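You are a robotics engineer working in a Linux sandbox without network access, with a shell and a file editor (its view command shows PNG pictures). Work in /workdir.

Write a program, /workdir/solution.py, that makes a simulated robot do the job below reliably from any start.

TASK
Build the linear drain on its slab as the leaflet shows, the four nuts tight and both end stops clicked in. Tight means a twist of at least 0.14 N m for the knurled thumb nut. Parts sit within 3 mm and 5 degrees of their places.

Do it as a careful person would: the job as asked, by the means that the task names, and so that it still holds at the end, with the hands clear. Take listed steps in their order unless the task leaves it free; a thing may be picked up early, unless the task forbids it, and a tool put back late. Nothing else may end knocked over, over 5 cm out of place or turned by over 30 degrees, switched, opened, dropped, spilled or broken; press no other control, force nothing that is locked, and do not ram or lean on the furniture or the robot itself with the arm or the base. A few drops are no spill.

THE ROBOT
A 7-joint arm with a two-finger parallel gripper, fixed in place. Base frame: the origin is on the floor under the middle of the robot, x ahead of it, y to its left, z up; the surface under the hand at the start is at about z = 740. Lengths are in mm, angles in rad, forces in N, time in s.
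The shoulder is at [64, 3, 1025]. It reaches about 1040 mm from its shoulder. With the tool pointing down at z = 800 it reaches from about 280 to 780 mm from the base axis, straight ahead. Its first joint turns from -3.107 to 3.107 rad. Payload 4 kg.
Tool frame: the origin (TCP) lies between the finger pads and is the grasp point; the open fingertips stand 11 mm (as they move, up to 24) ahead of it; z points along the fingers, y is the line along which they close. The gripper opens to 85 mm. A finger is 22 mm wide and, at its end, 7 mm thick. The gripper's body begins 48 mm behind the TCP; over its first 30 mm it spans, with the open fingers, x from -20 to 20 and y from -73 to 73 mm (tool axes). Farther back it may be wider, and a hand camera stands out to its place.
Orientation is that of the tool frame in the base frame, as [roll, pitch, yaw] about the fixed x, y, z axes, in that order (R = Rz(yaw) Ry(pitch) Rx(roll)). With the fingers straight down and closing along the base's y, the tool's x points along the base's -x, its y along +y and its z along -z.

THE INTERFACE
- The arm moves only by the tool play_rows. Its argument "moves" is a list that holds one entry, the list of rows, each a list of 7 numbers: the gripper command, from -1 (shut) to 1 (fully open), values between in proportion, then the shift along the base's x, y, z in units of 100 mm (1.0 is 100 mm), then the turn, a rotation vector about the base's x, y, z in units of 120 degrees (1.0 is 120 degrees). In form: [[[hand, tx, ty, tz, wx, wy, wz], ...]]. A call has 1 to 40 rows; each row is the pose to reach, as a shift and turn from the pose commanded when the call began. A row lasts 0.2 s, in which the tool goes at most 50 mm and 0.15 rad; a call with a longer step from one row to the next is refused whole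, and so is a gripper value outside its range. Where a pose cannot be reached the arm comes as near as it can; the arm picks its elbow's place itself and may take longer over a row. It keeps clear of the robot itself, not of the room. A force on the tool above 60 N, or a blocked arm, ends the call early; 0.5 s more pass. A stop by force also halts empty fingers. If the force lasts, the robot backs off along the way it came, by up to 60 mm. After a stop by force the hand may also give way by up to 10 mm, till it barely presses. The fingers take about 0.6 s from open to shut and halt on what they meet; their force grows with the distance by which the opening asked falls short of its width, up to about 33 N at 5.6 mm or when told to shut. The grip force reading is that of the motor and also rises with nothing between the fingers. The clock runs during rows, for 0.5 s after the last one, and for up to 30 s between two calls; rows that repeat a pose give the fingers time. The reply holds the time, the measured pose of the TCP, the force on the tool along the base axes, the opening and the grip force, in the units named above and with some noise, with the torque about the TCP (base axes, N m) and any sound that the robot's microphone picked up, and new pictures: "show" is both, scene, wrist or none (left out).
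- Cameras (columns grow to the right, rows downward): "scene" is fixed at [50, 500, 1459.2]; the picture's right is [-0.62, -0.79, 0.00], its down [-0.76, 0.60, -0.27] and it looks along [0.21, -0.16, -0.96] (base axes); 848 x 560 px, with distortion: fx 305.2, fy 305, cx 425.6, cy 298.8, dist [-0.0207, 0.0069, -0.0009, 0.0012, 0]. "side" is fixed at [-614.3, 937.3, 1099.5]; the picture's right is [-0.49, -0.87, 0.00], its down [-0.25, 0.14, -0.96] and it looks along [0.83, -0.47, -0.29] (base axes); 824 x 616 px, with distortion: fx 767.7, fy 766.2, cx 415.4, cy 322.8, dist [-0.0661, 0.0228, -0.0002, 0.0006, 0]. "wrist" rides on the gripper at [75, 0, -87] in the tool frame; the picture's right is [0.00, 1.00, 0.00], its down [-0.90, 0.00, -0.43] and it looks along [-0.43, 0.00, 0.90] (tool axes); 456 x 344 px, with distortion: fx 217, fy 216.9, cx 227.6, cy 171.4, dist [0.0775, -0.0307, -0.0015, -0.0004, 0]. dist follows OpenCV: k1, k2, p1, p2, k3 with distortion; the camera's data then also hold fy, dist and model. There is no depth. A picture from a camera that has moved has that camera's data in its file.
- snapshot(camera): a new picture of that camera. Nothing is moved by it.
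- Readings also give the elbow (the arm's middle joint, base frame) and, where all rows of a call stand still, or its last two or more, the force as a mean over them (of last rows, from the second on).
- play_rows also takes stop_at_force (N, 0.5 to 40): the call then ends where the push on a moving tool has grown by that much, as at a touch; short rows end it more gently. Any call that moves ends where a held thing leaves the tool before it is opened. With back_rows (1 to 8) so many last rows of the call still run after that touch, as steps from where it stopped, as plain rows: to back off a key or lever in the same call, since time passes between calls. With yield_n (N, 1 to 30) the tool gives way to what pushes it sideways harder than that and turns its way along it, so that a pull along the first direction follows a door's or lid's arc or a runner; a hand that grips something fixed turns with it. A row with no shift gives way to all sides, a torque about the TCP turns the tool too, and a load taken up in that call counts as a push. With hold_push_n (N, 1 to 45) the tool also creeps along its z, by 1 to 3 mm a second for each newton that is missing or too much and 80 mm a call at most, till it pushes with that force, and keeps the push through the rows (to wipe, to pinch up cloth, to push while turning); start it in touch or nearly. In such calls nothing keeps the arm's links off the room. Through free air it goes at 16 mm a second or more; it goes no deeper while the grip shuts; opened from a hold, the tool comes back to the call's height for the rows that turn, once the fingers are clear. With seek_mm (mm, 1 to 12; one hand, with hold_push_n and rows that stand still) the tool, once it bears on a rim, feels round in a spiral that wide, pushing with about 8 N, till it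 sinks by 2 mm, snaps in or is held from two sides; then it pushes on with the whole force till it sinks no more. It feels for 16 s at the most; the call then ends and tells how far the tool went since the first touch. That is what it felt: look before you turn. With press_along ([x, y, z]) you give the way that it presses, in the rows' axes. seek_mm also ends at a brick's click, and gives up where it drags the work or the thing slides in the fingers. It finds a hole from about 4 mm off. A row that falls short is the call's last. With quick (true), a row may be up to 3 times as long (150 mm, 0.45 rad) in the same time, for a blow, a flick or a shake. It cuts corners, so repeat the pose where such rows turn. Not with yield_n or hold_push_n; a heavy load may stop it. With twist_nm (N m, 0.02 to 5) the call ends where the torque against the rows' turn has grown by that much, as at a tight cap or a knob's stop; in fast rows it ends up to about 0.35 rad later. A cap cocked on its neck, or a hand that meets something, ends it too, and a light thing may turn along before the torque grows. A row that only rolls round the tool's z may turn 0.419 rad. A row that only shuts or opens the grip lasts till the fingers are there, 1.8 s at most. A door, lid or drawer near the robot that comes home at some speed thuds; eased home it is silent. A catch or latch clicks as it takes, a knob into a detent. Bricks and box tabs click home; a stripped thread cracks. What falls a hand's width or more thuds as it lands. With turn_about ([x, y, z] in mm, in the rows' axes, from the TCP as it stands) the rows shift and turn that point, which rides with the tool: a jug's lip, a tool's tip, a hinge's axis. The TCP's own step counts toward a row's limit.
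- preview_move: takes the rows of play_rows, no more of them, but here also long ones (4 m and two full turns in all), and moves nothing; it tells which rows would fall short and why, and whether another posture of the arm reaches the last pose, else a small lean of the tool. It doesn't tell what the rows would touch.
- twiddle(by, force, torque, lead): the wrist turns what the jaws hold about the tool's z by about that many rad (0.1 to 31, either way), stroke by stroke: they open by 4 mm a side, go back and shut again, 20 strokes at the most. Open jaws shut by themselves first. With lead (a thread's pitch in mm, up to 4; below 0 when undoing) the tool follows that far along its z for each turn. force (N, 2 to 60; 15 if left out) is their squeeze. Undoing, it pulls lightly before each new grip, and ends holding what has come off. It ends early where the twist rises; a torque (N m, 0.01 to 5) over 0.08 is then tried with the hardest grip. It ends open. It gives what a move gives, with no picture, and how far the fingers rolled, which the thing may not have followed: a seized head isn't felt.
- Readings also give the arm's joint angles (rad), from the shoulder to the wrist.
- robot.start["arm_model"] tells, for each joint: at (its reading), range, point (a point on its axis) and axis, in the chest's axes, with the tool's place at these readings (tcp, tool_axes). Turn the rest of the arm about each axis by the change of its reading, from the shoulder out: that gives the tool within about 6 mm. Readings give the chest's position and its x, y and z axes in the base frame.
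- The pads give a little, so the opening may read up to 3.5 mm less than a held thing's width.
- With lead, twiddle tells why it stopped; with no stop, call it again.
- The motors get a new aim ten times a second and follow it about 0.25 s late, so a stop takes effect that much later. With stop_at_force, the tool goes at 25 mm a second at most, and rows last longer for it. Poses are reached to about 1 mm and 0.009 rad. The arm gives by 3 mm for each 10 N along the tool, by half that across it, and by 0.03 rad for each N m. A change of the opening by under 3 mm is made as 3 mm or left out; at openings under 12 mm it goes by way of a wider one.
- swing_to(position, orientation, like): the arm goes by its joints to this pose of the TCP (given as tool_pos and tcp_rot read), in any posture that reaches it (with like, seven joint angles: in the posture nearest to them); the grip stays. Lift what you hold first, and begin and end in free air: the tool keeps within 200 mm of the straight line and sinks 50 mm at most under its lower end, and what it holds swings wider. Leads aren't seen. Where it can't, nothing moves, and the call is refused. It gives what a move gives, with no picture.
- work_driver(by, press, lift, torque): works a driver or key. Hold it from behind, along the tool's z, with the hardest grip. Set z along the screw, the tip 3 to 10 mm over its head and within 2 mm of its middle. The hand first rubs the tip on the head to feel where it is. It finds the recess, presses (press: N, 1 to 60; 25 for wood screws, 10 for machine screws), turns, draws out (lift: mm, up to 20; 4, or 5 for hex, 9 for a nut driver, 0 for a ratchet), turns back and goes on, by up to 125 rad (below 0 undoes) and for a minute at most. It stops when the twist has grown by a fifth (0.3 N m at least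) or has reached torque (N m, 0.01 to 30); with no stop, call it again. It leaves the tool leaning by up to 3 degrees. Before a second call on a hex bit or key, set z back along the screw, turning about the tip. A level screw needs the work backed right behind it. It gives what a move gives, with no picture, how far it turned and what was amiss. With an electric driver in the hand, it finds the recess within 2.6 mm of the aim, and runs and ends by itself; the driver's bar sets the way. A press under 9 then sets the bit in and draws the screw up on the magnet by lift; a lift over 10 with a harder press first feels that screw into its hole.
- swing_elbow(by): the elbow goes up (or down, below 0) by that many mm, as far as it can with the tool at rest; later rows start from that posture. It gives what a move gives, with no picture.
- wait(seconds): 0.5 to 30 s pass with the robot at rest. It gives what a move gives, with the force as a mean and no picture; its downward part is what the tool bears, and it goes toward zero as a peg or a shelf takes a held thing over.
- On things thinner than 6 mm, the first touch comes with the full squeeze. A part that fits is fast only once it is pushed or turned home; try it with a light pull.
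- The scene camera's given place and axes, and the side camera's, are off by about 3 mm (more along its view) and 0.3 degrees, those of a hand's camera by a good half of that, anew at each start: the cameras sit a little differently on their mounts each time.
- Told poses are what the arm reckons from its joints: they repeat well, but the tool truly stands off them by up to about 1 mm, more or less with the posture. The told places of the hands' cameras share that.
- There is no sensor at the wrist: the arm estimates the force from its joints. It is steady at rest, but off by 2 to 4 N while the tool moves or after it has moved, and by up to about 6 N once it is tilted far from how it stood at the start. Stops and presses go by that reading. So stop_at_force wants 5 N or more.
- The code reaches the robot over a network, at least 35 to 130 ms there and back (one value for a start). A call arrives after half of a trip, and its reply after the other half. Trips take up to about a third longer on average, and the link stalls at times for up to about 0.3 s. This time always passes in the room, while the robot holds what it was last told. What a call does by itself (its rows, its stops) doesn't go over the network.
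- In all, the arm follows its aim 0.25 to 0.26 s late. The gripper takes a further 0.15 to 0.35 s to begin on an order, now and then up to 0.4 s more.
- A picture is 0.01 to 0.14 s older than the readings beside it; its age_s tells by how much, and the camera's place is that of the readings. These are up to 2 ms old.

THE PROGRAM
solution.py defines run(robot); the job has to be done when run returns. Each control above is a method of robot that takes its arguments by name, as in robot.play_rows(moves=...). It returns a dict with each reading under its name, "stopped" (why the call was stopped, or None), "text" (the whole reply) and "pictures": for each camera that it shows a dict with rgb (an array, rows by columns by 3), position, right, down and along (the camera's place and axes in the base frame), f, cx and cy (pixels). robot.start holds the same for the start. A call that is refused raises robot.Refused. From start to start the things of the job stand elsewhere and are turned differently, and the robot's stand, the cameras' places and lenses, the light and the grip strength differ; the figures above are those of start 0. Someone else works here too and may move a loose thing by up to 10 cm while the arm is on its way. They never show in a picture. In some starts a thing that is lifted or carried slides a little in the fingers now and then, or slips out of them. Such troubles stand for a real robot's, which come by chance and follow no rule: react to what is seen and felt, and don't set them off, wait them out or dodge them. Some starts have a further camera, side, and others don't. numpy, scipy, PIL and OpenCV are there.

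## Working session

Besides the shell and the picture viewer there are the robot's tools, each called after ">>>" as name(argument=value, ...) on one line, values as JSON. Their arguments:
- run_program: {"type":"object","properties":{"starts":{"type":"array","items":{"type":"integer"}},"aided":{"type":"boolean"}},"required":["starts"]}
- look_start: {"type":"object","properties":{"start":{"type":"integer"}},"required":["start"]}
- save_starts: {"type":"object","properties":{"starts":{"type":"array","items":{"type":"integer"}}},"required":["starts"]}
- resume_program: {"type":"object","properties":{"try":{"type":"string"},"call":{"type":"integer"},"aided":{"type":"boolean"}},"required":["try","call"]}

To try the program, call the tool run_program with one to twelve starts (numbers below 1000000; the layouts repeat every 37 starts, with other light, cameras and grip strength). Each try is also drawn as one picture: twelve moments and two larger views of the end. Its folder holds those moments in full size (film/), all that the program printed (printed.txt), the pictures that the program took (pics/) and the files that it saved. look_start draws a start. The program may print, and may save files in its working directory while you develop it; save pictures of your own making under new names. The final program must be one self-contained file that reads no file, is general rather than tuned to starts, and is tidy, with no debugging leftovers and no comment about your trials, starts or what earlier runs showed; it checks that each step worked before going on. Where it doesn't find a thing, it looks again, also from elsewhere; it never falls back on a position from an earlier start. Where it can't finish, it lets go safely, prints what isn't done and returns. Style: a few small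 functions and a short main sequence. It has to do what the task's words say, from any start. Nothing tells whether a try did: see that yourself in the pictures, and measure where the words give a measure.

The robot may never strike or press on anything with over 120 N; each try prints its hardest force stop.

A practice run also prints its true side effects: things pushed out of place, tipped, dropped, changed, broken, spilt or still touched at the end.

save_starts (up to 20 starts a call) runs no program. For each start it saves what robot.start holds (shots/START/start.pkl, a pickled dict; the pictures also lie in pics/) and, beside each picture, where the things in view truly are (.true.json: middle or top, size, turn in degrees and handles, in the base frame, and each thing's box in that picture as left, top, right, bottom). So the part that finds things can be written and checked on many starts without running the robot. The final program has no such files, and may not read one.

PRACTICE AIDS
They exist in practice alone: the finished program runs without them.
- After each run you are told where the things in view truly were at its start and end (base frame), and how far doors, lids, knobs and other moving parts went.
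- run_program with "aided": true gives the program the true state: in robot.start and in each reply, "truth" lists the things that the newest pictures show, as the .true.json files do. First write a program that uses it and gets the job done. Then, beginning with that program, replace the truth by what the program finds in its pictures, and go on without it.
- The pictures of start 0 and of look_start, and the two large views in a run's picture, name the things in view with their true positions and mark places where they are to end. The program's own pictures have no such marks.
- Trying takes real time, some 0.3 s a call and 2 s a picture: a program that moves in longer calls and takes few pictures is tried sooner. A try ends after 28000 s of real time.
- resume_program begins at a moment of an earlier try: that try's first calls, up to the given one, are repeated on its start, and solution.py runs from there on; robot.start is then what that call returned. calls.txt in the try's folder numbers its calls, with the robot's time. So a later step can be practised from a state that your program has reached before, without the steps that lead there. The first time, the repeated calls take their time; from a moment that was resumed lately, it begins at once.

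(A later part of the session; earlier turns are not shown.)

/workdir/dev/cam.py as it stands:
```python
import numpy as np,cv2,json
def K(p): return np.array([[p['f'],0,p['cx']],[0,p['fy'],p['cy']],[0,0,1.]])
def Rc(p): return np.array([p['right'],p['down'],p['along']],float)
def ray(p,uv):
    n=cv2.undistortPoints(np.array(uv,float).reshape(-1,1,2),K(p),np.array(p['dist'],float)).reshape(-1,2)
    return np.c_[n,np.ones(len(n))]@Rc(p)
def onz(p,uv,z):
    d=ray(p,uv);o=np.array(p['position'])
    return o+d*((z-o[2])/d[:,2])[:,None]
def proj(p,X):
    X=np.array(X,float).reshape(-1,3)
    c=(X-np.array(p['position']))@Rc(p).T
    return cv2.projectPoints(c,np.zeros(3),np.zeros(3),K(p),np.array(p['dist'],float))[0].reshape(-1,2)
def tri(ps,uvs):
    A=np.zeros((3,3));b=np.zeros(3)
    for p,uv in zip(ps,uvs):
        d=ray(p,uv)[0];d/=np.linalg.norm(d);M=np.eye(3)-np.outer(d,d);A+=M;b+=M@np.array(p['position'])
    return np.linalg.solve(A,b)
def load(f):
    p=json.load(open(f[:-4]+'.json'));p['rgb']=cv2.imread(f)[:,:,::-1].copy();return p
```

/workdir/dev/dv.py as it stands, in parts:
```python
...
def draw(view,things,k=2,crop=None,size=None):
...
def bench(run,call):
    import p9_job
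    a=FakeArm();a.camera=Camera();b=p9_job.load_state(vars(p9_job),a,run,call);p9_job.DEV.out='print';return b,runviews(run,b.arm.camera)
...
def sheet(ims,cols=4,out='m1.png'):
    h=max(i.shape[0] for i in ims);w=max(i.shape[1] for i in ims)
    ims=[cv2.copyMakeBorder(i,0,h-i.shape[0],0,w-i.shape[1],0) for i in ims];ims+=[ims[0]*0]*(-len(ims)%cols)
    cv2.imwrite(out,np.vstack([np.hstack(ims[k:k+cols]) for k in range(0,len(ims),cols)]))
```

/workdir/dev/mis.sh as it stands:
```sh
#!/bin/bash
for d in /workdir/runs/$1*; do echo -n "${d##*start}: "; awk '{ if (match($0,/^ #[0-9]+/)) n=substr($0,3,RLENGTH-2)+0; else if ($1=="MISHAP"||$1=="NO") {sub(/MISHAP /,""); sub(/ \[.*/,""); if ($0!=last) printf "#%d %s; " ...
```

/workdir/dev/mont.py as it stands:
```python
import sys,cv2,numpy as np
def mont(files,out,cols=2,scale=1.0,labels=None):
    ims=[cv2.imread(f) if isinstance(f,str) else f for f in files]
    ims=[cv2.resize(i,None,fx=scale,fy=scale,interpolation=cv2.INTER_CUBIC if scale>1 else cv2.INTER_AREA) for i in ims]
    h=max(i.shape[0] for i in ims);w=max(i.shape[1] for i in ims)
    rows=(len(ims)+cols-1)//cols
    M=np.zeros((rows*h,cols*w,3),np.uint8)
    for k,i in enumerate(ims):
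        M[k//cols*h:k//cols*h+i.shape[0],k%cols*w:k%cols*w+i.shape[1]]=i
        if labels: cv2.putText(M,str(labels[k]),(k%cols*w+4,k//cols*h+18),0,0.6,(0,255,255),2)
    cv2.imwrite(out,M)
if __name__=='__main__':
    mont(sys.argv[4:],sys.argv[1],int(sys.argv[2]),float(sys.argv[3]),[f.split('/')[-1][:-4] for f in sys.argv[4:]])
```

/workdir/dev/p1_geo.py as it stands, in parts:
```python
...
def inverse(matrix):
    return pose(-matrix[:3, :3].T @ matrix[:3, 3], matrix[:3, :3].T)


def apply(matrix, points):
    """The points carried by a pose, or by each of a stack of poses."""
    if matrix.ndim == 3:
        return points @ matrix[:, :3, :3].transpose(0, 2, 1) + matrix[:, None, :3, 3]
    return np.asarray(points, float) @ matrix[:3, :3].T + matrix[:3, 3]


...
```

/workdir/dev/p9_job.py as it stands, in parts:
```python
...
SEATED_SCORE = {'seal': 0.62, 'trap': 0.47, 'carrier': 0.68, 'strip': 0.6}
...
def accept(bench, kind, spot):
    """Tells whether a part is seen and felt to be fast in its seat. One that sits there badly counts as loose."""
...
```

>>> run_program(starts=[99,100,101,102,103,104,105,106,107,108,109,110])

```text
start 99: the program ran to its end; ended at 1782 s after 499 calls; force stops 0; side effects: none; picture: runs/022_start99/film.png
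truly, at the start (base frame, mm): outlet seal middle [532.0, 126.0, 760.0], turned 129.0 degrees; height sleeve middle [679.0, 274.0, 768.0], turned 14.0 degrees; height sleeve middle [659.0, 195.0, 768.0], turned -14.0 degrees; height sleeve middle [639.0, 322.0, 768.0], turned 142.0 degrees; height sleeve middle [623.0, 97.0, 768.0], turned -162.0 degrees; drain channel middle [183.0, 730.0, 779.0], turned 47.0 degrees; support bridge middle [446.0, 220.0, 754.0], turned -32.0 degrees; support bridge middle [738.0, 202.0, 766.0], turned -127.0 degrees; odour trap middle [629.0, 233.0, 765.0], turned -45.0 degrees; hair sieve middle [701.0, 153.0, 767.0], turned -91.0 degrees; tile carrier middle [270.0, 648.0, 756.0], turned 47.0 degrees; stone strip middle [682.0, 392.0, 758.0], turned 45.0 degrees; stone strip middle [735.0, 339.0, 758.0], turned 45.0 degrees; stone strip middle [778.0, 260.0, 758.0], turned 70.0 degrees; knurled thumb nut middle [524.0, 247.0, 766.0], turned -45.0 degrees; knurled thumb nut middle [564.0, 207.0, 766.0], turned -45.0 degrees
truly, at the end (base frame, mm): outlet seal middle [431.0, 488.0, 779.0], turned -177.0 degrees; height sleeve middle [532.0, 467.0, 776.0], turned 75.0 degrees; height sleeve middle [412.0, 587.0, 776.0], turned 74.0 degrees; height sleeve middle [451.0, 387.0, 776.0], turned -134.0 degrees; height sleeve middle [332.0, 507.0, 776.0], turned -129.0 degrees; drain channel middle [431.0, 489.0, 795.0], turned 135.0 degrees; support bridge middle [383.0, 538.0, 809.0], turned -45.0 degrees; support bridge middle [481.0, 439.0, 809.0], turned -45.0 degrees; odour trap middle [431.0, 488.0, 790.0], turned -14.0 degrees; hair sieve middle [432.0, 487.0, 803.0], turned -54.0 degrees; tile carrier middle [432.0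, 489.0, 823.0], turned 135.0 degrees; stone strip middle [433.0, 489.0, 829.0], turned 135.0 degrees; stone strip middle [376.0, 546.0, 829.0], turned 135.0 degrees; stone strip middle [490.0, 431.0, 829.0], turned -45.0 degrees; knurled thumb nut middle [532.0, 468.0, 809.0], turned -47.0 degrees; knurled thumb nut middle [451.0, 387.0, 809.0], turned -54.0 degrees
The drain is built.

start 100: the program ran to its end; ended at 1816 s after 494 calls; force stops 0; side effects: none; picture: runs/022_start100/film.png
truly, at the start (base frame, mm): outlet seal middle [435.0, 286.0, 763.0], turned -45.0 degrees; height sleeve middle [295.0, 194.0, 748.0], turned 132.0 degrees; height sleeve middle [396.0, 164.0, 768.0], turned 49.0 degrees; height sleeve middle [426.0, 73.0, 748.0], turned 136.0 degrees; height sleeve middle [486.0, 93.0, 768.0], turned 51.0 degrees; drain channel middle [23.0, 721.0, 779.0], turned 45.0 degrees; support bridge middle [619.0, 193.0, 760.0], turned -31.0 degrees; support bridge middle [573.0, 231.0, 766.0], turned 90.0 degrees; odour trap middle [488.0, 233.0, 765.0], turned -45.0 degrees; hair sieve middle [528.0, 170.0, 767.0], turned 50.0 degrees; tile carrier middle [108.0, 637.0, 756.0], turned 45.0 degrees; stone strip middle [541.0, 392.0, 758.0], turned 45.0 degrees; stone strip middle [594.0, 339.0, 758.0], turned 45.0 degrees; stone strip middle [655.0, 279.0, 758.0], turned -49.0 degrees; knurled thumb nut middle [383.0, 247.0, 766.0], turned -45.0 degrees; knurled thumb nut middle [422.0, 207.0, 766.0], turned -45.0 degrees
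truly, at the end (base frame, mm): outlet seal middle [290.0, 487.0, 779.0], turned -23.0 degrees; height sleeve middle [190.0, 507.0, 776.0], turned 96.0 degrees; height sleeve middle [310.0, 387.0, 776.0], turned 83.0 degrees; height sleeve middle [270.0, 588.0, 776.0], turned -167.0 degrees; height sleeve middle [391.0, 468.0, 776.0], turned 80.0 degrees; drain channel middle [290.0, 487.0, 795.0], turned 136.0 degrees; support bridge middle [241.0, 536.0, 809.0], turned -44.0 degrees; support bridge middle [341.0, 438.0, 809.0], turned 136.0 degrees; odour trap middle [290.0, 486.0, 790.0], turned -21.0 degrees; hair sieve middle [291.0, 487.0, 803.0], turned 83.0 degrees; tile carrier middle [291.0, 488.0, 823.0], turned 136.0 degrees; stone strip middle [292.0, 487.0, 829.0], turned 136.0 degrees; stone strip middle [233.0, 544.0, 829.0], turned 136.0 degrees; stone strip middle [350.0, 431.0, 829.0], turned 136.0 degrees; knurled thumb nut middle [270.0, 588.0, 809.0], turned -41.0 degrees; knurled thumb nut middle [190.0, 507.0, 809.0], turned -34.0 degrees
The drain is built.

start 101: the program ran to its end; ended at 1888 s after 532 calls; force stops 0; side effects: none; picture: runs/022_start101/film.png
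truly, at the start (base frame, mm): outlet seal middle [541.0, 322.0, 763.0], turned -45.0 degrees; height sleeve middle [570.0, 420.0, 756.0], turned 0.0 degrees; height sleeve middle [691.0, 189.0, 756.0], turned 81.0 degrees; height sleeve middle [548.0, 134.0, 768.0], turned -26.0 degrees; height sleeve middle [613.0, 112.0, 756.0], turned 143.0 degrees; drain channel middle [134.0, 771.0, 779.0], turned 45.0 degrees; support bridge middle [762.0, 238.0, 748.0], turned -154.0 degrees; support bridge middle [664.0, 296.0, 766.0], turned -151.0 degrees; odour trap middle [594.0, 269.0, 765.0], turned -45.0 degrees; hair sieve middle [647.0, 216.0, 767.0], turned -45.0 degrees; tile carrier middle [189.0, 633.0, 756.0], turned -141.0 degrees; stone strip middle [647.0, 428.0, 758.0], turned 45.0 degrees; stone strip middle [700.0, 375.0, 758.0], turned 45.0 degrees; stone strip middle [753.0, 322.0, 758.0], turned 45.0 degrees; knurled thumb nut middle [489.0, 282.0, 766.0], turned -45.0 degrees; knurled thumb nut middle [528.0, 243.0, 766.0], turned -45.0 degrees
truly, at the end (base frame, mm): outlet seal middle [396.0, 523.0, 779.0], turned -15.0 degrees; height sleeve middle [376.0, 623.0, 776.0], turned 91.0 degrees; height sleeve middle [416.0, 423.0, 776.0], turned 121.0 degrees; height sleeve middle [496.0, 503.0, 776.0], turned 0.0 degrees; height sleeve middle [296.0, 543.0, 776.0], turned 160.0 degrees; drain channel middle [396.0, 524.0, 795.0], turned 135.0 degrees; support bridge middle [346.0, 574.0, 809.0], turned -45.0 degrees; support bridge middle [445.0, 476.0, 809.0], turned -45.0 degrees; odour trap middle [396.0, 523.0, 790.0], turned -22.0 degrees; hair sieve middle [396.0, 523.0, 803.0], turned -6.0 degrees; tile carrier middle [396.0, 525.0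, 823.0], turned -45.0 degrees; stone strip middle [398.0, 524.0, 829.0], turned 135.0 degrees; stone strip middle [455.0, 467.0, 829.0], turned 135.0 degrees; stone strip middle [338.0, 584.0, 829.0], turned 135.0 degrees; knurled thumb nut middle [496.0, 503.0, 809.0], turned -55.0 degrees; knurled thumb nut middle [415.0, 423.0, 809.0], turned -51.0 degrees
The drain is built.

start 102: the program ran to its end; ended at 2053 s after 633 calls; force stops 0; side effects: none; picture: runs/022_start102/film.png
truly, at the start (base frame, mm): outlet seal middle [436.0, 300.0, 763.0], turned -111.0 degrees; height sleeve middle [326.0, 156.0, 748.0], turned 139.0 degrees; height sleeve middle [558.0, 210.0, 768.0], turned 163.0 degrees; height sleeve middle [572.0, 257.0, 768.0], turned -141.0 degrees; height sleeve middle [560.0, 100.0, 748.0], turned -131.0 degrees; drain channel middle [28.0, 735.0, 779.0], turned 45.0 degrees; support bridge middle [303.0, 236.0, 748.0], turned -14.0 degrees; support bridge middle [606.0, 155.0, 748.0], turned -158.0 degrees; odour trap middle [451.0, 83.0, 765.0], turned 55.0 degrees; hair sieve middle [491.0, 219.0, 767.0], turned -114.0 degrees; tile carrier middle [113.0, 651.0, 756.0], turned 45.0 degrees; stone strip middle [541.0, 392.0, 758.0], turned 45.0 degrees; stone strip middle [594.0, 339.0, 758.0], turned 45.0 degrees; stone strip middle [647.0, 286.0, 758.0], turned 45.0 degrees; knurled thumb nut middle [364.0, 270.0, 763.0], turned 143.0 degrees; knurled thumb nut middle [422.0, 207.0, 766.0], turned -45.0 degrees
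truly, at the end (base frame, mm): outlet seal middle [290.0, 488.0, 779.0], turned -96.0 degrees; height sleeve middle [190.0, 507.0, 776.0], turned -60.0 degrees; height sleeve middle [391.0, 468.0, 776.0], turned -158.0 degrees; height sleeve middle [310.0, 388.0, 776.0], turned -114.0 degrees; height sleeve middle [271.0, 588.0, 776.0], turned 43.0 degrees; drain channel middle [290.0, 488.0, 795.0], turned 134.0 degrees; support bridge middle [340.0, 438.0, 809.0], turned 134.0 degrees; support bridge middle [241.0, 538.0, 809.0], turned 134.0 degrees; odour trap middle [290.0, 488.0, 790.0], turned 88.0 degrees; hair sieve middle [290.0, 487.0, 803.0], turned -84.0 degrees; tile carrier middle [290.0, 488.0, 823.0], turned 135.0 degrees; stone strip middle [233.0, 546.0, 829.0], turned 135.0 degrees; stone strip middle [348.0, 430.0, 829.0], turned 135.0 degrees; stone strip middle [291.0, 488.0, 829.0], turned 134.0 degrees; knurled thumb nut middle [190.0, 508.0, 809.0], turned -52.0 degrees; knurled thumb nut middle [310.0, 387.0, 809.0], turned -35.0 degrees
The drain is built.

start 103: the program ran to its end; ended at 2171 s after 638 calls; force stops 0; side effects: none; picture: runs/022_start103/film.png
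truly, at the start (base frame, mm): outlet seal middle [541.0, 251.0, 763.0], turned -45.0 degrees; height sleeve middle [388.0, 203.0, 748.0], turned 73.0 degrees; height sleeve middle [693.0, 181.0, 768.0], turned -62.0 degrees; height sleeve middle [534.0, 98.0, 768.0], turned -45.0 degrees; height sleeve middle [578.0, 30.0, 768.0], turned 49.0 degrees; drain channel middle [172.0, 693.0, 776.0], turned 48.0 degrees; support bridge middle [667.0, 244.0, 766.0], turned 42.0 degrees; support bridge middle [827.0, 241.0, 748.0], turned 90.0 degrees; odour trap middle [594.0, 198.0, 765.0], turned -45.0 degrees; hair sieve middle [695.0, 92.0, 757.0], turned -148.0 degrees; tile carrier middle [238.0, 593.0, 756.0], turned 45.0 degrees; stone strip middle [647.0, 357.0, 758.0], turned 45.0 degrees; stone strip middle [700.0, 304.0, 758.0], turned 45.0 degrees; stone strip middle [753.0, 251.0, 758.0], turned 45.0 degrees; knurled thumb nut middle [489.0, 211.0, 766.0], turned -45.0 degrees; knurled thumb nut middle [528.0, 172.0, 766.0], turned -45.0 degrees
truly, at the end (base frame, mm): outlet seal middle [396.0, 452.0, 779.0], turned -22.0 degrees; height sleeve middle [296.0, 471.0, 776.0], turned -167.0 degrees; height sleeve middle [377.0, 552.0, 776.0], turned -33.0 degrees; height sleeve middle [497.0, 433.0, 776.0], turned -25.0 degrees; height sleeve middle [417.0, 352.0, 776.0], turned 103.0 degrees; drain channel middle [395.0, 453.0, 795.0], turned 135.0 degrees; support bridge middle [667.0, 244.0, 766.0], turned 42.0 degrees; support bridge middle [827.0, 241.0, 748.0], turned 90.0 degrees; odour trap middle [594.0, 198.0, 765.0], turned -45.0 degrees; hair sieve middle [695.0, 92.0, 757.0], turned -148.0 degrees; tile carrier middle [238.0, 593.0,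 756.0], turned 45.0 degrees; stone strip middle [647.0, 357.0, 758.0], turned 45.0 degrees; stone strip middle [700.0, 304.0, 758.0], turned 45.0 degrees; stone strip middle [753.0, 251.0, 758.0], turned 45.0 degrees; knurled thumb nut middle [416.0, 352.0, 809.0], turned -50.0 degrees; knurled thumb nut middle [497.0, 433.0, 809.0], turned -48.0 degrees
Stopped, as the end stop has moved. Not done: end stop, trap, sieve, bridge, bridge, carrier, strip, strip, strip.

start 104: the program ran to its end; ended at 1878 s after 541 calls; force stops 0; side effects: none; picture: runs/022_start104/film.png
truly, at the start (base frame, mm): outlet seal middle [435.0, 286.0, 763.0], turned -45.0 degrees; height sleeve middle [329.0, 160.0, 748.0], turned -41.0 degrees; height sleeve middle [461.0, 33.0, 748.0], turned 54.0 degrees; height sleeve middle [525.0, 200.0, 768.0], turned -154.0 degrees; height sleeve middle [390.0, 185.0, 768.0], turned 33.0 degrees; drain channel middle [17.0, 718.0, 779.0], turned 45.0 degrees; support bridge middle [557.0, 263.0, 766.0], turned -45.0 degrees; support bridge middle [597.0, 223.0, 766.0], turned -45.0 degrees; odour trap middle [488.0, 233.0, 765.0], turned -45.0 degrees; hair sieve middle [564.0, 166.0, 767.0], turned 63.0 degrees; tile carrier middle [102.0, 634.0, 756.0], turned 45.0 degrees; stone strip middle [541.0, 392.0, 758.0], turned 45.0 degrees; stone strip middle [594.0, 339.0, 758.0], turned 45.0 degrees; stone strip middle [688.0, 274.0, 758.0], turned 136.0 degrees; knurled thumb nut middle [383.0, 247.0, 766.0], turned -45.0 degrees; knurled thumb nut middle [422.0, 207.0, 766.0], turned -45.0 degrees
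truly, at the end (base frame, mm): outlet seal middle [290.0, 488.0, 779.0], turned -2.0 degrees; height sleeve middle [271.0, 587.0, 776.0], turned 43.0 degrees; height sleeve middle [190.0, 508.0, 776.0], turned 148.0 degrees; height sleeve middle [391.0, 467.0, 776.0], turned -77.0 degrees; height sleeve middle [311.0, 387.0, 776.0], turned 60.0 degrees; drain channel middle [290.0, 488.0, 795.0], turned 134.0 degrees; support bridge middle [240.0, 538.0, 809.0], turned -46.0 degrees; support bridge middle [338.0, 437.0, 809.0], turned -46.0 degrees; odour trap middle [290.0, 487.0, 790.0], turned -32.0 degrees; hair sieve middle [291.0, 487.0, 803.0], turned 83.0 degrees; tile carrier middle [289.0, 488.0, 823.0], turned 134.0 degrees; stone strip middle [346.0, 428.0, 829.0], turned 134.0 degrees; stone strip middle [231.0, 547.0, 829.0], turned 134.0 degrees; stone strip middle [289.0, 487.0, 829.0], turned -46.0 degrees; knurled thumb nut middle [391.0, 468.0, 809.0], turned -52.0 degrees; knurled thumb nut middle [270.0, 588.0, 809.0], turned -35.0 degrees
The drain is built.

start 105: the program ran to its end; ended at 1880 s after 536 calls; force stops 0; side effects: none; picture: runs/022_start105/film.png
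truly, at the start (base frame, mm): outlet seal middle [541.0, 251.0, 763.0], turned -45.0 degrees; height sleeve middle [429.0, 189.0, 768.0], turned -113.0 degrees; height sleeve middle [703.0, 132.0, 756.0], turned -153.0 degrees; height sleeve middle [598.0, 25.0, 756.0], turned -148.0 degrees; height sleeve middle [777.0, 175.0, 748.0], turned -126.0 degrees; drain channel middle [154.0, 704.0, 779.0], turned 44.0 degrees; support bridge middle [663.0, 228.0, 766.0], turned -45.0 degrees; support bridge middle [472.0, 126.0, 760.0], turned -164.0 degrees; odour trap middle [594.0, 198.0, 765.0], turned -45.0 degrees; hair sieve middle [647.0, 145.0, 767.0], turned -45.0 degrees; tile carrier middle [279.0, 665.0, 756.0], turned 39.0 degrees; stone strip middle [647.0, 357.0, 758.0], turned 45.0 degrees; stone strip middle [700.0, 304.0, 758.0], turned 45.0 degrees; stone strip middle [753.0, 251.0, 758.0], turned 45.0 degrees; knurled thumb nut middle [469.0, 233.0, 763.0], turned 98.0 degrees; knurled thumb nut middle [528.0, 172.0, 766.0], turned -45.0 degrees
truly, at the end (base frame, mm): outlet seal middle [395.0, 453.0, 779.0], turned -22.0 degrees; height sleeve middle [496.0, 434.0, 776.0], turned -89.0 degrees; height sleeve middle [376.0, 553.0, 776.0], turned -105.0 degrees; height sleeve middle [416.0, 353.0, 776.0], turned -89.0 degrees; height sleeve middle [296.0, 473.0, 776.0], turned -166.0 degrees; drain channel middle [395.0, 452.0, 795.0], turned 135.0 degrees; support bridge middle [445.0, 403.0, 809.0], turned -45.0 degrees; support bridge middle [346.0, 503.0, 809.0], turned -45.0 degrees; odour trap middle [396.0, 453.0, 790.0], turned -16.0 degrees; hair sieve middle [395.0, 453.0, 803.0], turned -4.0 degrees; tile carrier middle [395.0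, 453.0, 823.0], turned 135.0 degrees; stone strip middle [452.0, 395.0, 829.0], turned 135.0 degrees; stone strip middle [338.0, 511.0, 829.0], turned 135.0 degrees; stone strip middle [396.0, 453.0, 829.0], turned 135.0 degrees; knurled thumb nut middle [296.0, 472.0, 809.0], turned -56.0 degrees; knurled thumb nut middle [416.0, 352.0, 809.0], turned -41.0 degrees
The drain is built.

start 106: the program ran to its end; ended at 2043 s after 613 calls; force stops 0; side effects: none; picture: runs/022_start106/film.png
truly, at the start (base frame, mm): outlet seal middle [271.0, 175.0, 759.0], turned -25.0 degrees; height sleeve middle [600.0, 158.0, 748.0], turned 44.0 degrees; height sleeve middle [361.0, 274.0, 768.0], turned -160.0 degrees; height sleeve middle [353.0, 97.0, 768.0], turned 172.0 degrees; height sleeve middle [524.0, 149.0, 768.0], turned 141.0 degrees; drain channel middle [10.0, 704.0, 779.0], turned 42.0 degrees; support bridge middle [434.0, 84.0, 766.0], turned 118.0 degrees; support bridge middle [550.0, 189.0, 766.0], turned -44.0 degrees; odour trap middle [393.0, 231.0, 765.0], turned 30.0 degrees; hair sieve middle [474.0, 135.0, 767.0], turned 50.0 degrees; tile carrier middle [91.0, 616.0, 756.0], turned 42.0 degrees; stone strip middle [490.0, 357.0, 758.0], turned 46.0 degrees; stone strip middle [544.0, 305.0, 758.0], turned 46.0 degrees; stone strip middle [599.0, 253.0, 758.0], turned 46.0 degrees; knurled thumb nut middle [335.0, 208.0, 766.0], turned -44.0 degrees; knurled thumb nut middle [376.0, 169.0, 766.0], turned -44.0 degrees
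truly, at the end (base frame, mm): outlet seal middle [255.0, 452.0, 779.0], turned 29.0 degrees; height sleeve middle [154.0, 473.0, 776.0], turned -24.0 degrees; height sleeve middle [235.0, 553.0, 776.0], turned -144.0 degrees; height sleeve middle [355.0, 433.0, 776.0], turned -143.0 degrees; height sleeve middle [275.0, 353.0, 776.0], turned 168.0 degrees; drain channel middle [255.0, 452.0, 795.0], turned 135.0 degrees; support bridge middle [304.0, 403.0, 809.0], turned 135.0 degrees; support bridge middle [205.0, 502.0, 809.0], turned -45.0 degrees; odour trap middle [255.0, 453.0, 790.0], turned 41.0 degrees; hair sieve middle [255.0, 453.0, 803.0], turned 78.0 degrees; tile carrier middle [254.0, 453.0, 823.0], turned 135.0 degrees; stone strip middle [312.0, 396.0, 829.0], turned 135.0 degrees; stone strip middle [198.0, 510.0, 829.0], turned 135.0 degrees; stone strip middle [254.0, 454.0, 829.0], turned 135.0 degrees; knurled thumb nut middle [235.0, 553.0, 809.0], turned -42.0 degrees; knurled thumb nut middle [355.0, 432.0, 809.0], turned -29.0 degrees
The drain is built.

start 107: the program ran to its end; ended at 1817 s after 519 calls; force stops 0; side effects: none; picture: runs/022_start107/film.png
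truly, at the start (base frame, mm): outlet seal middle [448.0, 333.0, 763.0], turned 26.0 degrees; height sleeve middle [334.0, 225.0, 748.0], turned -123.0 degrees; height sleeve middle [400.0, 206.0, 768.0], turned 54.0 degrees; height sleeve middle [469.0, 93.0, 748.0], turned -30.0 degrees; height sleeve middle [512.0, 137.0, 768.0], turned -56.0 degrees; drain channel middle [63.0, 758.0, 779.0], turned 44.0 degrees; support bridge middle [593.0, 298.0, 766.0], turned -45.0 degrees; support bridge middle [640.0, 243.0, 766.0], turned 113.0 degrees; odour trap middle [523.0, 269.0, 765.0], turned -45.0 degrees; hair sieve middle [590.0, 185.0, 767.0], turned 84.0 degrees; tile carrier middle [147.0, 671.0, 756.0], turned 44.0 degrees; stone strip middle [576.0, 428.0, 758.0], turned 45.0 degrees; stone strip middle [629.0, 375.0, 758.0], turned 45.0 degrees; stone strip middle [682.0, 322.0, 758.0], turned 45.0 degrees; knurled thumb nut middle [418.0, 282.0, 766.0], turned -45.0 degrees; knurled thumb nut middle [457.0, 243.0, 766.0], turned -45.0 degrees
truly, at the end (base frame, mm): outlet seal middle [325.0, 523.0, 779.0], turned 47.0 degrees; height sleeve middle [305.0, 623.0, 776.0], turned 164.0 degrees; height sleeve middle [425.0, 503.0, 776.0], turned 78.0 degrees; height sleeve middle [225.0, 544.0, 776.0], turned 103.0 degrees; height sleeve middle [345.0, 423.0, 776.0], turned -14.0 degrees; drain channel middle [326.0, 523.0, 795.0], turned 135.0 degrees; support bridge middle [276.0, 573.0, 809.0], turned -45.0 degrees; support bridge middle [375.0, 473.0, 809.0], turned 135.0 degrees; odour trap middle [326.0, 523.0, 790.0], turned -24.0 degrees; hair sieve middle [326.0, 523.0, 803.0], turned 123.0 degrees; tile carrier middle [326.0, 523.0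, 823.0], turned 135.0 degrees; stone strip middle [383.0, 465.0, 829.0], turned 135.0 degrees; stone strip middle [325.0, 524.0, 829.0], turned 135.0 degrees; stone strip middle [269.0, 581.0, 829.0], turned 135.0 degrees; knurled thumb nut middle [225.0, 543.0, 809.0], turned -33.0 degrees; knurled thumb nut middle [306.0, 623.0, 809.0], turned -59.0 degrees
The drain is built.

start 108: the program ran to its end; ended at 2485 s after 754 calls; force stops 0; side effects: none; picture: runs/022_start108/film.png
truly, at the start (base frame, mm): outlet seal middle [306.0, 291.0, 758.0], turned -158.0 degrees; height sleeve middle [394.0, 162.0, 748.0], turned -30.0 degrees; height sleeve middle [332.0, 337.0, 748.0], turned 47.0 degrees; height sleeve middle [470.0, 132.0, 768.0], turned 67.0 degrees; height sleeve middle [558.0, 180.0, 748.0], turned -145.0 degrees; drain channel middle [52.0, 809.0, 779.0], turned 46.0 degrees; support bridge middle [547.0, 313.0, 766.0], turned 60.0 degrees; support bridge middle [597.0, 294.0, 766.0], turned -45.0 degrees; odour trap middle [488.0, 304.0, 765.0], turned -45.0 degrees; hair sieve middle [507.0, 223.0, 767.0], turned -25.0 degrees; tile carrier middle [139.0, 726.0, 756.0], turned 46.0 degrees; stone strip middle [541.0, 463.0, 758.0], turned 45.0 degrees; stone strip middle [594.0, 410.0, 758.0], turned 45.0 degrees; stone strip middle [647.0, 357.0, 758.0], turned 45.0 degrees; knurled thumb nut middle [383.0, 317.0, 766.0], turned -45.0 degrees; knurled thumb nut middle [422.0, 278.0, 766.0], turned -45.0 degrees
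truly, at the end (base frame, mm): outlet seal middle [290.0, 559.0, 779.0], turned -97.0 degrees; height sleeve middle [190.0, 578.0, 776.0], turned 130.0 degrees; height sleeve middle [271.0, 658.0, 776.0], turned 0.0 degrees; height sleeve middle [391.0, 538.0, 776.0], turned 103.0 degrees; height sleeve middle [310.0, 457.0, 776.0], turned -28.0 degrees; drain channel middle [290.0, 559.0, 795.0], turned 135.0 degrees; support bridge middle [340.0, 510.0, 809.0], turned 135.0 degrees; support bridge middle [241.0, 608.0, 809.0], turned 135.0 degrees; odour trap middle [291.0, 559.0, 790.0], turned -38.0 degrees; hair sieve middle [291.0, 559.0, 803.0], turned 1.0 degrees; tile carrier middle [290.0, 560.0, 823.0], turned 135.0 degrees; stone strip middle [233.0, 617.0, 829.0], turned 136.0 degrees; stone strip middle [292.0, 560.0, 829.0], turned 135.0 degrees; stone strip middle [349.0, 503.0, 829.0], turned 135.0 degrees; knurled thumb nut middle [310.0, 458.0, 809.0], turned -53.0 degrees; knurled thumb nut middle [391.0, 538.0, 809.0], turned -50.0 degrees
The drain is built.

start 109: the program ran to its end; ended at 1922 s after 561 calls; force stops 0; side effects: none; picture: runs/022_start109/film.png
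truly, at the start (base frame, mm): outlet seal middle [400.0, 251.0, 763.0], turned -45.0 degrees; height sleeve middle [410.0, 61.0, 768.0], turned 179.0 degrees; height sleeve middle [298.0, 178.0, 768.0], turned 14.0 degrees; height sleeve middle [387.0, 113.0, 768.0], turned -47.0 degrees; height sleeve middle [463.0, 4.0, 748.0], turned -149.0 degrees; drain channel middle [19.0, 708.0, 779.0], turned 46.0 degrees; support bridge middle [522.0, 228.0, 766.0], turned -45.0 degrees; support bridge middle [561.0, 188.0, 766.0], turned -45.0 degrees; odour trap middle [455.0, 187.0, 765.0], turned -138.0 degrees; hair sieve middle [559.0, 94.0, 757.0], turned 38.0 degrees; tile carrier middle [105.0, 625.0, 756.0], turned 46.0 degrees; stone strip middle [506.0, 357.0, 758.0], turned 45.0 degrees; stone strip middle [559.0, 304.0, 758.0], turned 45.0 degrees; stone strip middle [612.0, 251.0, 758.0], turned 45.0 degrees; knurled thumb nut middle [347.0, 211.0, 766.0], turned -45.0 degrees; knurled thumb nut middle [387.0, 172.0, 766.0], turned -45.0 degrees
truly, at the end (base frame, mm): outlet seal middle [255.0, 452.0, 779.0], turned -2.0 degrees; height sleeve middle [356.0, 432.0, 776.0], turned -165.0 degrees; height sleeve middle [274.0, 351.0, 776.0], turned 43.0 degrees; height sleeve middle [155.0, 472.0, 776.0], turned -21.0 degrees; height sleeve middle [235.0, 552.0, 776.0], turned 89.0 degrees; drain channel middle [255.0, 452.0, 795.0], turned 134.0 degrees; support bridge middle [304.0, 402.0, 809.0], turned -46.0 degrees; support bridge middle [206.0, 502.0, 809.0], turned -46.0 degrees; odour trap middle [255.0, 451.0, 790.0], turned -115.0 degrees; hair sieve middle [255.0, 451.0, 803.0], turned 44.0 degrees; tile carrier middle [255.0, 452.0,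 823.0], turned 134.0 degrees; stone strip middle [256.0, 452.0, 829.0], turned 135.0 degrees; stone strip middle [199.0, 510.0, 829.0], turned 134.0 degrees; stone strip middle [312.0, 394.0, 829.0], turned 135.0 degrees; knurled thumb nut middle [235.0, 553.0, 809.0], turned -49.0 degrees; knurled thumb nut middle [274.0, 352.0, 809.0], turned -51.0 degrees
The drain is built.

start 110: the program ran to its end; ended at 2214 s after 699 calls; force stops 0; side effects: none; picture: runs/022_start110/film.png
truly, at the start (base frame, mm): outlet seal middle [400.0, 322.0, 763.0], turned -45.0 degrees; height sleeve middle [611.0, 234.0, 748.0], turned 46.0 degrees; height sleeve middle [260.0, 261.0, 748.0], turned 60.0 degrees; height sleeve middle [533.0, 293.0, 768.0], turned -97.0 degrees; height sleeve middle [482.0, 149.0, 768.0], turned 45.0 degrees; drain channel middle [-7.0, 771.0, 779.0], turned 45.0 degrees; support bridge middle [308.0, 218.0, 760.0], turned -16.0 degrees; support bridge middle [561.0, 259.0, 766.0], turned -45.0 degrees; odour trap middle [453.0, 269.0, 765.0], turned -45.0 degrees; hair sieve middle [517.0, 190.0, 767.0], turned -174.0 degrees; tile carrier middle [78.0, 686.0, 756.0], turned 45.0 degrees; stone strip middle [506.0, 428.0, 758.0], turned 45.0 degrees; stone strip middle [559.0, 375.0, 758.0], turned 45.0 degrees; stone strip middle [612.0, 322.0, 758.0], turned 45.0 degrees; knurled thumb nut middle [320.0, 329.0, 754.0], turned 162.0 degrees; knurled thumb nut middle [387.0, 243.0, 766.0], turned -45.0 degrees
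truly, at the end (base frame, mm): outlet seal middle [254.0, 523.0, 779.0], turned -6.0 degrees; height sleeve middle [235.0, 623.0, 776.0], turned -123.0 degrees; height sleeve middle [155.0, 543.0, 776.0], turned -15.0 degrees; height sleeve middle [275.0, 423.0, 776.0], turned -73.0 degrees; height sleeve middle [355.0, 503.0, 776.0], turned 43.0 degrees; drain channel middle [254.0, 523.0, 795.0], turned 135.0 degrees; support bridge middle [206.0, 575.0, 820.0], turned -43.0 degrees; support bridge middle [303.0, 473.0, 809.0], turned -46.0 degrees; odour trap middle [254.0, 524.0, 790.0], turned -37.0 degrees; hair sieve middle [254.0, 523.0, 803.0], turned -139.0 degrees; tile carrier middle [78.0, 686.0, 756.0], turned 45.0 degrees; stone strip middle [506.0, 428.0, 758.0], turned 45.0 degrees; stone strip middle [558.0, 375.0, 758.0], turned 45.0 degrees; stone strip middle [611.0, 322.0, 758.0], turned 45.0 degrees; knurled thumb nut middle [154.0, 543.0, 809.0], turned -116.0 degrees; knurled thumb nut middle [355.0, 503.0, 809.0], turned -6.0 degrees
Stopped, as the bridge is not fast in its seat. Not done: bridge, carrier, strip, strip, strip.
```

```bash
cd /workdir/dev
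./mis.sh 022; cat ev.sh last.sh
```

```text
100: 
101: 
102: #506 the strip is not in the fingers; +
103: #337 NO GRASP <end stop; ++#357 the end stop has moved; #369 NO GRASP <end stop; ++#389 the end stop has moved; #413 NO GRASP <end stop; ++#433 the end stop has moved; #445 NO GRASP <end stop; #449 the end stop has moved; #461 NO GRASP <end stop; ++++++#489 the end stop has moved; #501 NO GRASP <end stop; #505 the end stop has moved; +#543 NO GRASP <end stop; +++++#581 the end stop has moved; #605 NO GRASP <end stop; +++#615 the end stop has moved; #627 NO GRASP <end stop; +++#637 the end stop has moved; 
104: #418 the carrier is not in the fingers; 
105: 
106: #74 the sleeve is not in the fingers; #268 the nut is not in the fingers; #507 the strip is not in the fingers; +
107: 
108: #477 NO GRASP <carrier; +++++++#575 there is no way to grip the carrier; #611 the carrier does not go into its seat; +
109: #58 the sleeve is not in the fingers; #187 the nut is not in the fingers; 
110: #56 the sleeve is not in the fingers; #495 the bridge is not in the fingers; #509 NO GRASP <bridge; #529 the bridge is not fast in its seat; +++#601 the bridge has moved; #635 the bridge is not fast in its seat; +#665 the bridge has moved; #698 the bridge is not fast in its seat; 
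99: #325 NO GRASP <sieve; #394 the carrier is not in the fingers; 
ev () 
{ 
    awk -v a=$2 -v b=$3 '{ if (match($0,/^ #[0-9]+/)) n=substr($0,3,RLENGTH-2)+0; else if (n>=a && n<=b) print n, $0 }' /workdir/runs/$1/log.txt | cut -c1-${W:-210}
}
ev "$@"
#!/bin/bash
# events from the first 'building <KIND' on
n=$(awk -v k="building <$2" '{ if (match($0,/^ #[0-9]+/)) n=substr($0,3,RLENGTH-2)+0; else if (index($0,k)==1) {print n; exit} }' /workdir/runs/$1/log.txt)
bash ev.sh $1 $n ${3:-9999} | grep -v -e found -e refit -e heard | sed -E 's/z\[-?0\. -?0\. 1\.\] //'
```

```bash
cd /workdir/dev; grep -h "^found end" /workdir/runs/022_start103/log.txt | head; W=170 ./last.sh 022_start103 "end stop" | cut -c1-170 | head -90
```

```text
found end stop [284.3 203.66 754.76] 0.37 <end stop [270.4 211.9 744.6] z[-0.7 0.67 0.26] x158.0 s0.84>
found end stop [298.3 179.16 754.76] 0.38 <end stop [311.4 165.4 764.3] z[0.97 0.22 -0.] x103.0 s0.70>
found end stop [620.3 263.16 766.37] 0.36 <end stop [624.5 267.2 768.6] z[0.01 -0.01 1.] x135.0 s0.86>
found end stop [195.27 315.22 754.76] 0.34 <end stop [203.5 313. 764.3] z[0.71 0.7 -0.] x134.4 s0.57>
found end stop [335.27 24.72 754.76] 0.34 <end stop [335.8 19.1 743.8] z[0.6 0.8 -0.] x-127.2 s0.30>
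found end stop [377.27 133.22 754.76] 0.29 <end stop [363.9 150.3 763.9] z[0.71 0.7 0.] x134.8 s0.60>
found end stop [272.27 238.22 754.76] 0.27 <end stop [261.9 252.9 743.6] z[0.71 0.71 0.] x130.9 s0.59>
found end stop [233.77 150.72 754.76] 0.27 <end stop [222.2 134.4 764.3] z[-0. -1. -0.] x-0.1 s0.51>
found end stop [328.27 182.22 754.76] 0.26 <end stop [320.9 193.6 743.8] z[0.71 0.7 0.] x-14.2 s0.60>
found end stop [307.27 87.72 754.76] 0.25 <end stop [311. 82.1 754.8] z[-0. 0. 1.] x84.1 s0.32>
315 building <end stop [624.9 266.5 766.4] x135.6 s0.85> 3.04 15 24 45.62 44.95
323 held end stop [-0.59 0.02 -0.38 0.2] 0.43 [0.06 0.01 -1.88 0.01] 0.45
323 host [0.03 -0.59 0.13 0.07] 0.72 1195.29
325 lowered [0.41 -0.13 21.02]
326 sought [-0.19 -0.33 -0.58]
327 pushed [-0.79 0.17 -1.98]
329 short [-1. -0.37 19.67]
331 inspected end stop [0.7 0.45 -0.02 -0.13] 0.95
334 pressed 0.90
335 STATE 335 built 11 loose 9 cpu 73
337 NO GRASP <end stop [272.3 213.7 744.1] z[-0.66 0.7 0.27] x156.4 s0.23>
351 NO GRASP <end stop [279.2 212.5 744.6] z[-0.64 0.73 0.23] x149.0 s0.23>
353 NO GRASP <end stop [259.2 257. 743.8] z[0.71 0.71 0.] x44.9 s0.59>
355 building <end stop [208.9 327. 754.6] z[0.12 0.13 0.98] x45.0 s0.69> 0.16 24 24 135.10 45.02
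357 MISHAP the end stop has moved
359 relocated [-0.11 0.02 0.03 0. 0. 0.16] 0.88
361 inspected end stop [-1.73 0.6 0.03 0.11] 0.42
363 inspected end stop [-0.9 2.21 -0. 0.03] 0.37
369 NO GRASP <end stop [275.7 490.6 789.8] z[-0.71 0.71 0.] x135.1 s0.53>
383 NO GRASP <end stop [275.8 211.4 743.8] z[0.72 -0.7 0.] x-48.0 s0.24>
385 NO GRASP <end stop [256.5 259.6 764.3] z[0.69 0.72 0.] x136.2 s0.21>
387 turning <end stop [251.4 265.2 743.4] z[-0.7 -0.7 0.13] x-135.0 s0.67> 9.76 51 56 tool [0.71 -0.71 -0. -0.42 -0.42 -0.81] <end stop [582.1 125. 766.4] z[0. -0. -1.] x
389 MISHAP the end stop has moved
391 relocated [-0.18 -0.08 -0.01 -0. 0. 0.18] 0.88
393 inspected end stop [-1.69 0.49 0.04 0.17] 0.41
395 inspected end stop [-0.96 2.13 -0. 0.03] 0.35
413 NO GRASP <end stop [253. 203.3 744.8] z[-0.67 0.7 0.25] x142.9 s0.28>
415 NO GRASP <end stop [268.3 263.7 754.8] x44.8 s0.53>
429 NO GRASP <end stop [263.3 205.1 744.9] z[-0.67 0.7 0.23] x-173.3 s0.28>
431 building <end stop [352. 183.7 754.6] z[0.11 0.15 0.98] x44.6 s0.68> 0.21 24 24 -45.01 45.02
433 MISHAP the end stop has moved
435 relocated [-0.03 -0.19 -0. 0. 0. 0.18] 0.88
437 inspected end stop [-1.43 0.43 0.03 0.13] 0.41
439 inspected end stop [-1.28 2.34 -0. -0.06] 0.38
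445 NO GRASP <end stop [286.8 564.3 799.] z[-0.71 0.71 0.] x135.1 s0.53>
447 building <end stop [318.7 606. 775.5] z[0. -0.05 1.] x135.1 s0.73> 0.92 24 24 44.99 45.02
449 MISHAP the end stop has moved
451 relocated [-0.11 0.09 -0.06 -0. 0. 0.17] 0.88
453 inspected end stop [-1.62 0.64 0.03 0.15] 0.43
455 inspected end stop [-1.04 2.26 -0.01 0.09] 0.39
461 NO GRASP <end stop [338.5 464. 834.3] x47.0 s0.39>
463 NO GRASP <end stop [321. 452.5 821.9] z[-0.71 0.71 0.] x-146.7 s0.56>
465 NO GRASP <end stop [189.4 340.6 764.3] z[0.71 -0.7 0.] x45.2 s0.58>
467 NO GRASP <end stop [122.1 381.3 743.8] z[-0.71 0.71 0.] x134.9 s0.46>
469 NO GRASP <end stop [74.8 440.4 743.8] z[0.71 0.7 0.] x44.7 s0.47>
471 NO GRASP <end stop [-19.6 529.5 764.3] z[-0.71 -0.7 0.] x134.8 s0.56>
485 NO GRASP <end stop [264. 207. 745.] z[-0.66 0.71 0.24] x-174.9 s0.32>
487 building <end stop [215.9 316. 754.8] x45.1 s0.60> 0.50 24 24 135.07 45.02
489 MISHAP the end stop has moved
491 relocated [-0.27 0.11 0.06 0. 0. 0.2] 0.88
493 inspected end stop [-1.78 0.26 0.03 0.22] 0.42
495 inspected end stop [-1.34 2.18 -0. -0.19] 0.36
501 NO GRASP <end stop [287.4 564.9 799.1] z[-0.71 0.71 0.] x135.1 s0.55>
503 turning <end stop [293.7 564.7 764.1] z[-0.71 0.71 0.] x135.0 s0.73> 8.57 51 58 tool [0.71 0.71 -0. 0.35 -0.35 -0.87] <end stop [582.1 125. 766.4] x120.
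505 MISHAP the end stop has moved
507 relocated [-0.38 -0.03 -0.01 0. 0. 0.17] 0.88
509 inspected end stop [-1.73 0.41 0.04 0.14] 0.42
511 inspected end stop [-0.97 2.33 0. -0.05] 0.37
517 turning <end stop [334.3 451.4 823.3] z[0.71 0.71 0.] x44.9 s0.66> 9.70 32 46 tool [-0.71 -0.71 -0. 0. 0. -1.] <end stop [318.1 312.4 743.8] z[-0.87 0.5 -0.] x25.1 s1
519 MISHAP the end stop has moved
521 relocated [-0.32 0.2 0.07 0. 0. 0.18] 0.88
523 inspected end stop [-1.71 0.46 0.03 0.14] 0.42
525 inspected end stop [-1.21 2.23 -0. 0.04] 0.35
543 NO GRASP <end stop [260.1 205.7 744.6] z[-0.69 0.68 0.24] x145.6 s0.28>
557 NO GRASP <end stop [269. 207.5 744.5] z[-0.69 0.68 0.24] x-173.7 s0.33>
571 NO GRASP <end stop [262.4 202.3 744.5] z[-0.64 0.73 0.24] x139.7 s0.29>
573 NO GRASP <end stop [246.2 173.9 764.3] z[0.63 0.77 0.] x140.7 s0.48>
575 NO GRASP <end stop [208.8 272.2 743.8] z[-0.7 0.67 0.25] x153.1 s0.20>
577 NO GRASP <end stop [317.7 213.2 754.8] x46.8 s0.54>
579 building <end stop [220.6 315.2 754.4] z[0.13 0.12 0.98] x45.0 s0.69> 0.39 24 24 134.88 45.02
581 MISHAP the end stop has moved
583 relocated [-0.29 -0.17 0.07 0. 0. 0.17] 0.88
585 inspected end stop [-1.73 0.72 0.04 0.16] 0.42
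587 inspected end stop [-1.27 1.96 -0. 0.01] 0.36
605 NO GRASP <end stop [276.8 208. 743.8] z[0.7 -0.71 0.] x-43.1 s0.25>
607 NO GRASP <end stop [274.6 256.6 754.8] x45.3 s0.59>
609 NO GRASP <end stop [232.5 192.6 764.3] z[0.58 0.82 0.] x144.7 s0.49>
611 NO GRASP <end stop [191.7 286.8 743.8] z[0.71 -0.7 0.] x-37.7 s0.23>
613 building <end stop [197.5 333.3 754.9] z[-0.05 -0.02 1.] x45.3 s0.62> 2.14 24 24 135.24 45.02
615 MISHAP the end stop has moved
617 relocated [-0.46 -0.11 0. 0. 0. 0.17] 0.88
619 inspected end stop [-2.09 0.65 0.03 0.05] 0.41
621 inspected end stop [-1.16 2.41 -0. -0.07] 0.37
627 NO GRASP <end stop [339.4 463. 834.3] x46.9 s0.41>
629 NO GRASP <end stop [320.9 452.8 821.7] z[-0.71 0.7 0.] x-164.6 s0.56>
631 NO GRASP <end stop [190.2 341.1 764.3] z[0.69 -0.72 0.] x43.9 s0.56>
633 NO GRASP <end stop [103.1 436.5 763.8] z[0.71 -0.71 0.02] x44.7 s0.32>
635 turning <end stop [61.1 470.3 764.2] z[0.7 -0.71 0.] x44.8 s0.62> 6.41 10 24 tool [0.71 0.7 0.03 0.43 -0.4 -0.81] <end stop [535.7 249.5 766.4] z[0. 0. -1.] x30.0 s1.
637 MISHAP the end stop has moved
```

```bash
cd /workdir/dev; cat > t39.py <<'E'
from dv import *
from p9_job import *
run='022_start103'
first=sorted(glob.glob(f'/workdir/runs/{run}/state*.pkl'));c0=int(first[0][-8:-4])
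b,V=bench(run,c0);cs=[c for c in sorted(V) if c<=c0][-6:]
for t in b.loose: print(t,apply(inverse(b.slab.pose),t.place).round())
sheet([draw(V[c],[(t.shape,t.pose) for t in b.loose if t.kind=='end stop'],1.1) for c in cs],3)
E
python3 t39.py
```

```text
<channel [171.9 693.1 775.5] z[-0.03 -0.03  1.  ] x47.7 s1.09> [-329.   11.   16.]
<carrier [238.  593.1 756.2] z[0. 0. 1.] x44.5 s0.91> [-212.  -13.   -3.]
<sleeve [534.   97.9 766.4] z[ 0. -0.  1.] x-4.1 s0.99> [ 348. -152.    8.]
<sleeve [578.5  29.  766.4] z[ 0. -0.  1.] x115.4 s1.03> [ 429. -169.    9.]
<sleeve [388.5 203.2 747.7] z[-0.96  0.3  -0.  ] x-17.3 s0.83> [ 171. -181.  -11.]
<sleeve [693.3 180.4 766.4] z[-0.  0.  1.] x3.6 s1.02> [402.  19.   9.]
<sieve [694.3  91.8 757.2] z[ 0.7  -0.66  0.28] x-65.1 s0.78> [466. -43.  -1.]
<bridge [667.4 243.4 764.2] z[ 0. -0.  1.] x41.8 s0.91> [339.  45.   6.]
<bridge [828.  240.2 746.8] z[ 0.91 -0.41 -0.  ] x-24.3 s0.91> [455. 157. -11.]
<strip [647.6 356.9 756.6] z[-0.  0.  1.] x44.9 s0.95> [245. 111.  -2.]
<strip [753.7 250.5 756.3] z[0. 0. 1.] x44.8 s1.08> [395. 111.  -2.]
<strip [700.5 303.8 756.5] z[ 0. -0.  1.] x45.1 s1.00> [320. 111.  -1.]
<trap [594.5 197.8 764.1] z[0. 0. 1.] x-68.1 s1.04> [320. -39.   6.]
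<seal [541.4 250.7 761.7] z[-0.  0.  1.] x-25.9 s0.96> [245. -39.   3.]
<end stop [270.4 211.9 744.6] z[-0.7   0.67  0.26] x158.0 s0.84> [  82. -259.  -14.]
<end stop [624.5 267.2 768.6] z[ 0.01 -0.01  1.  ] x135.0 s0.86> [292.  31.  10.]
<nut [569.3  75.  761.7] z[ 0.43 -0.9   0.  ] x25.6 s0.89> [ 389. -143.    4.]
<nut [555.1 133.  761.8] z[-1.    0.06  0.  ] x86.3 s0.85> [ 338. -112.    4.]
<nut [489.  211.4 764.5] z[0. 0. 1.] x-63.8 s0.89> [ 236. -104.    6.]
<nut [528.6 171.7 764.5] z[-0.  0.  1.] x-56.2 s0.95> [ 292. -104.    6.]
```

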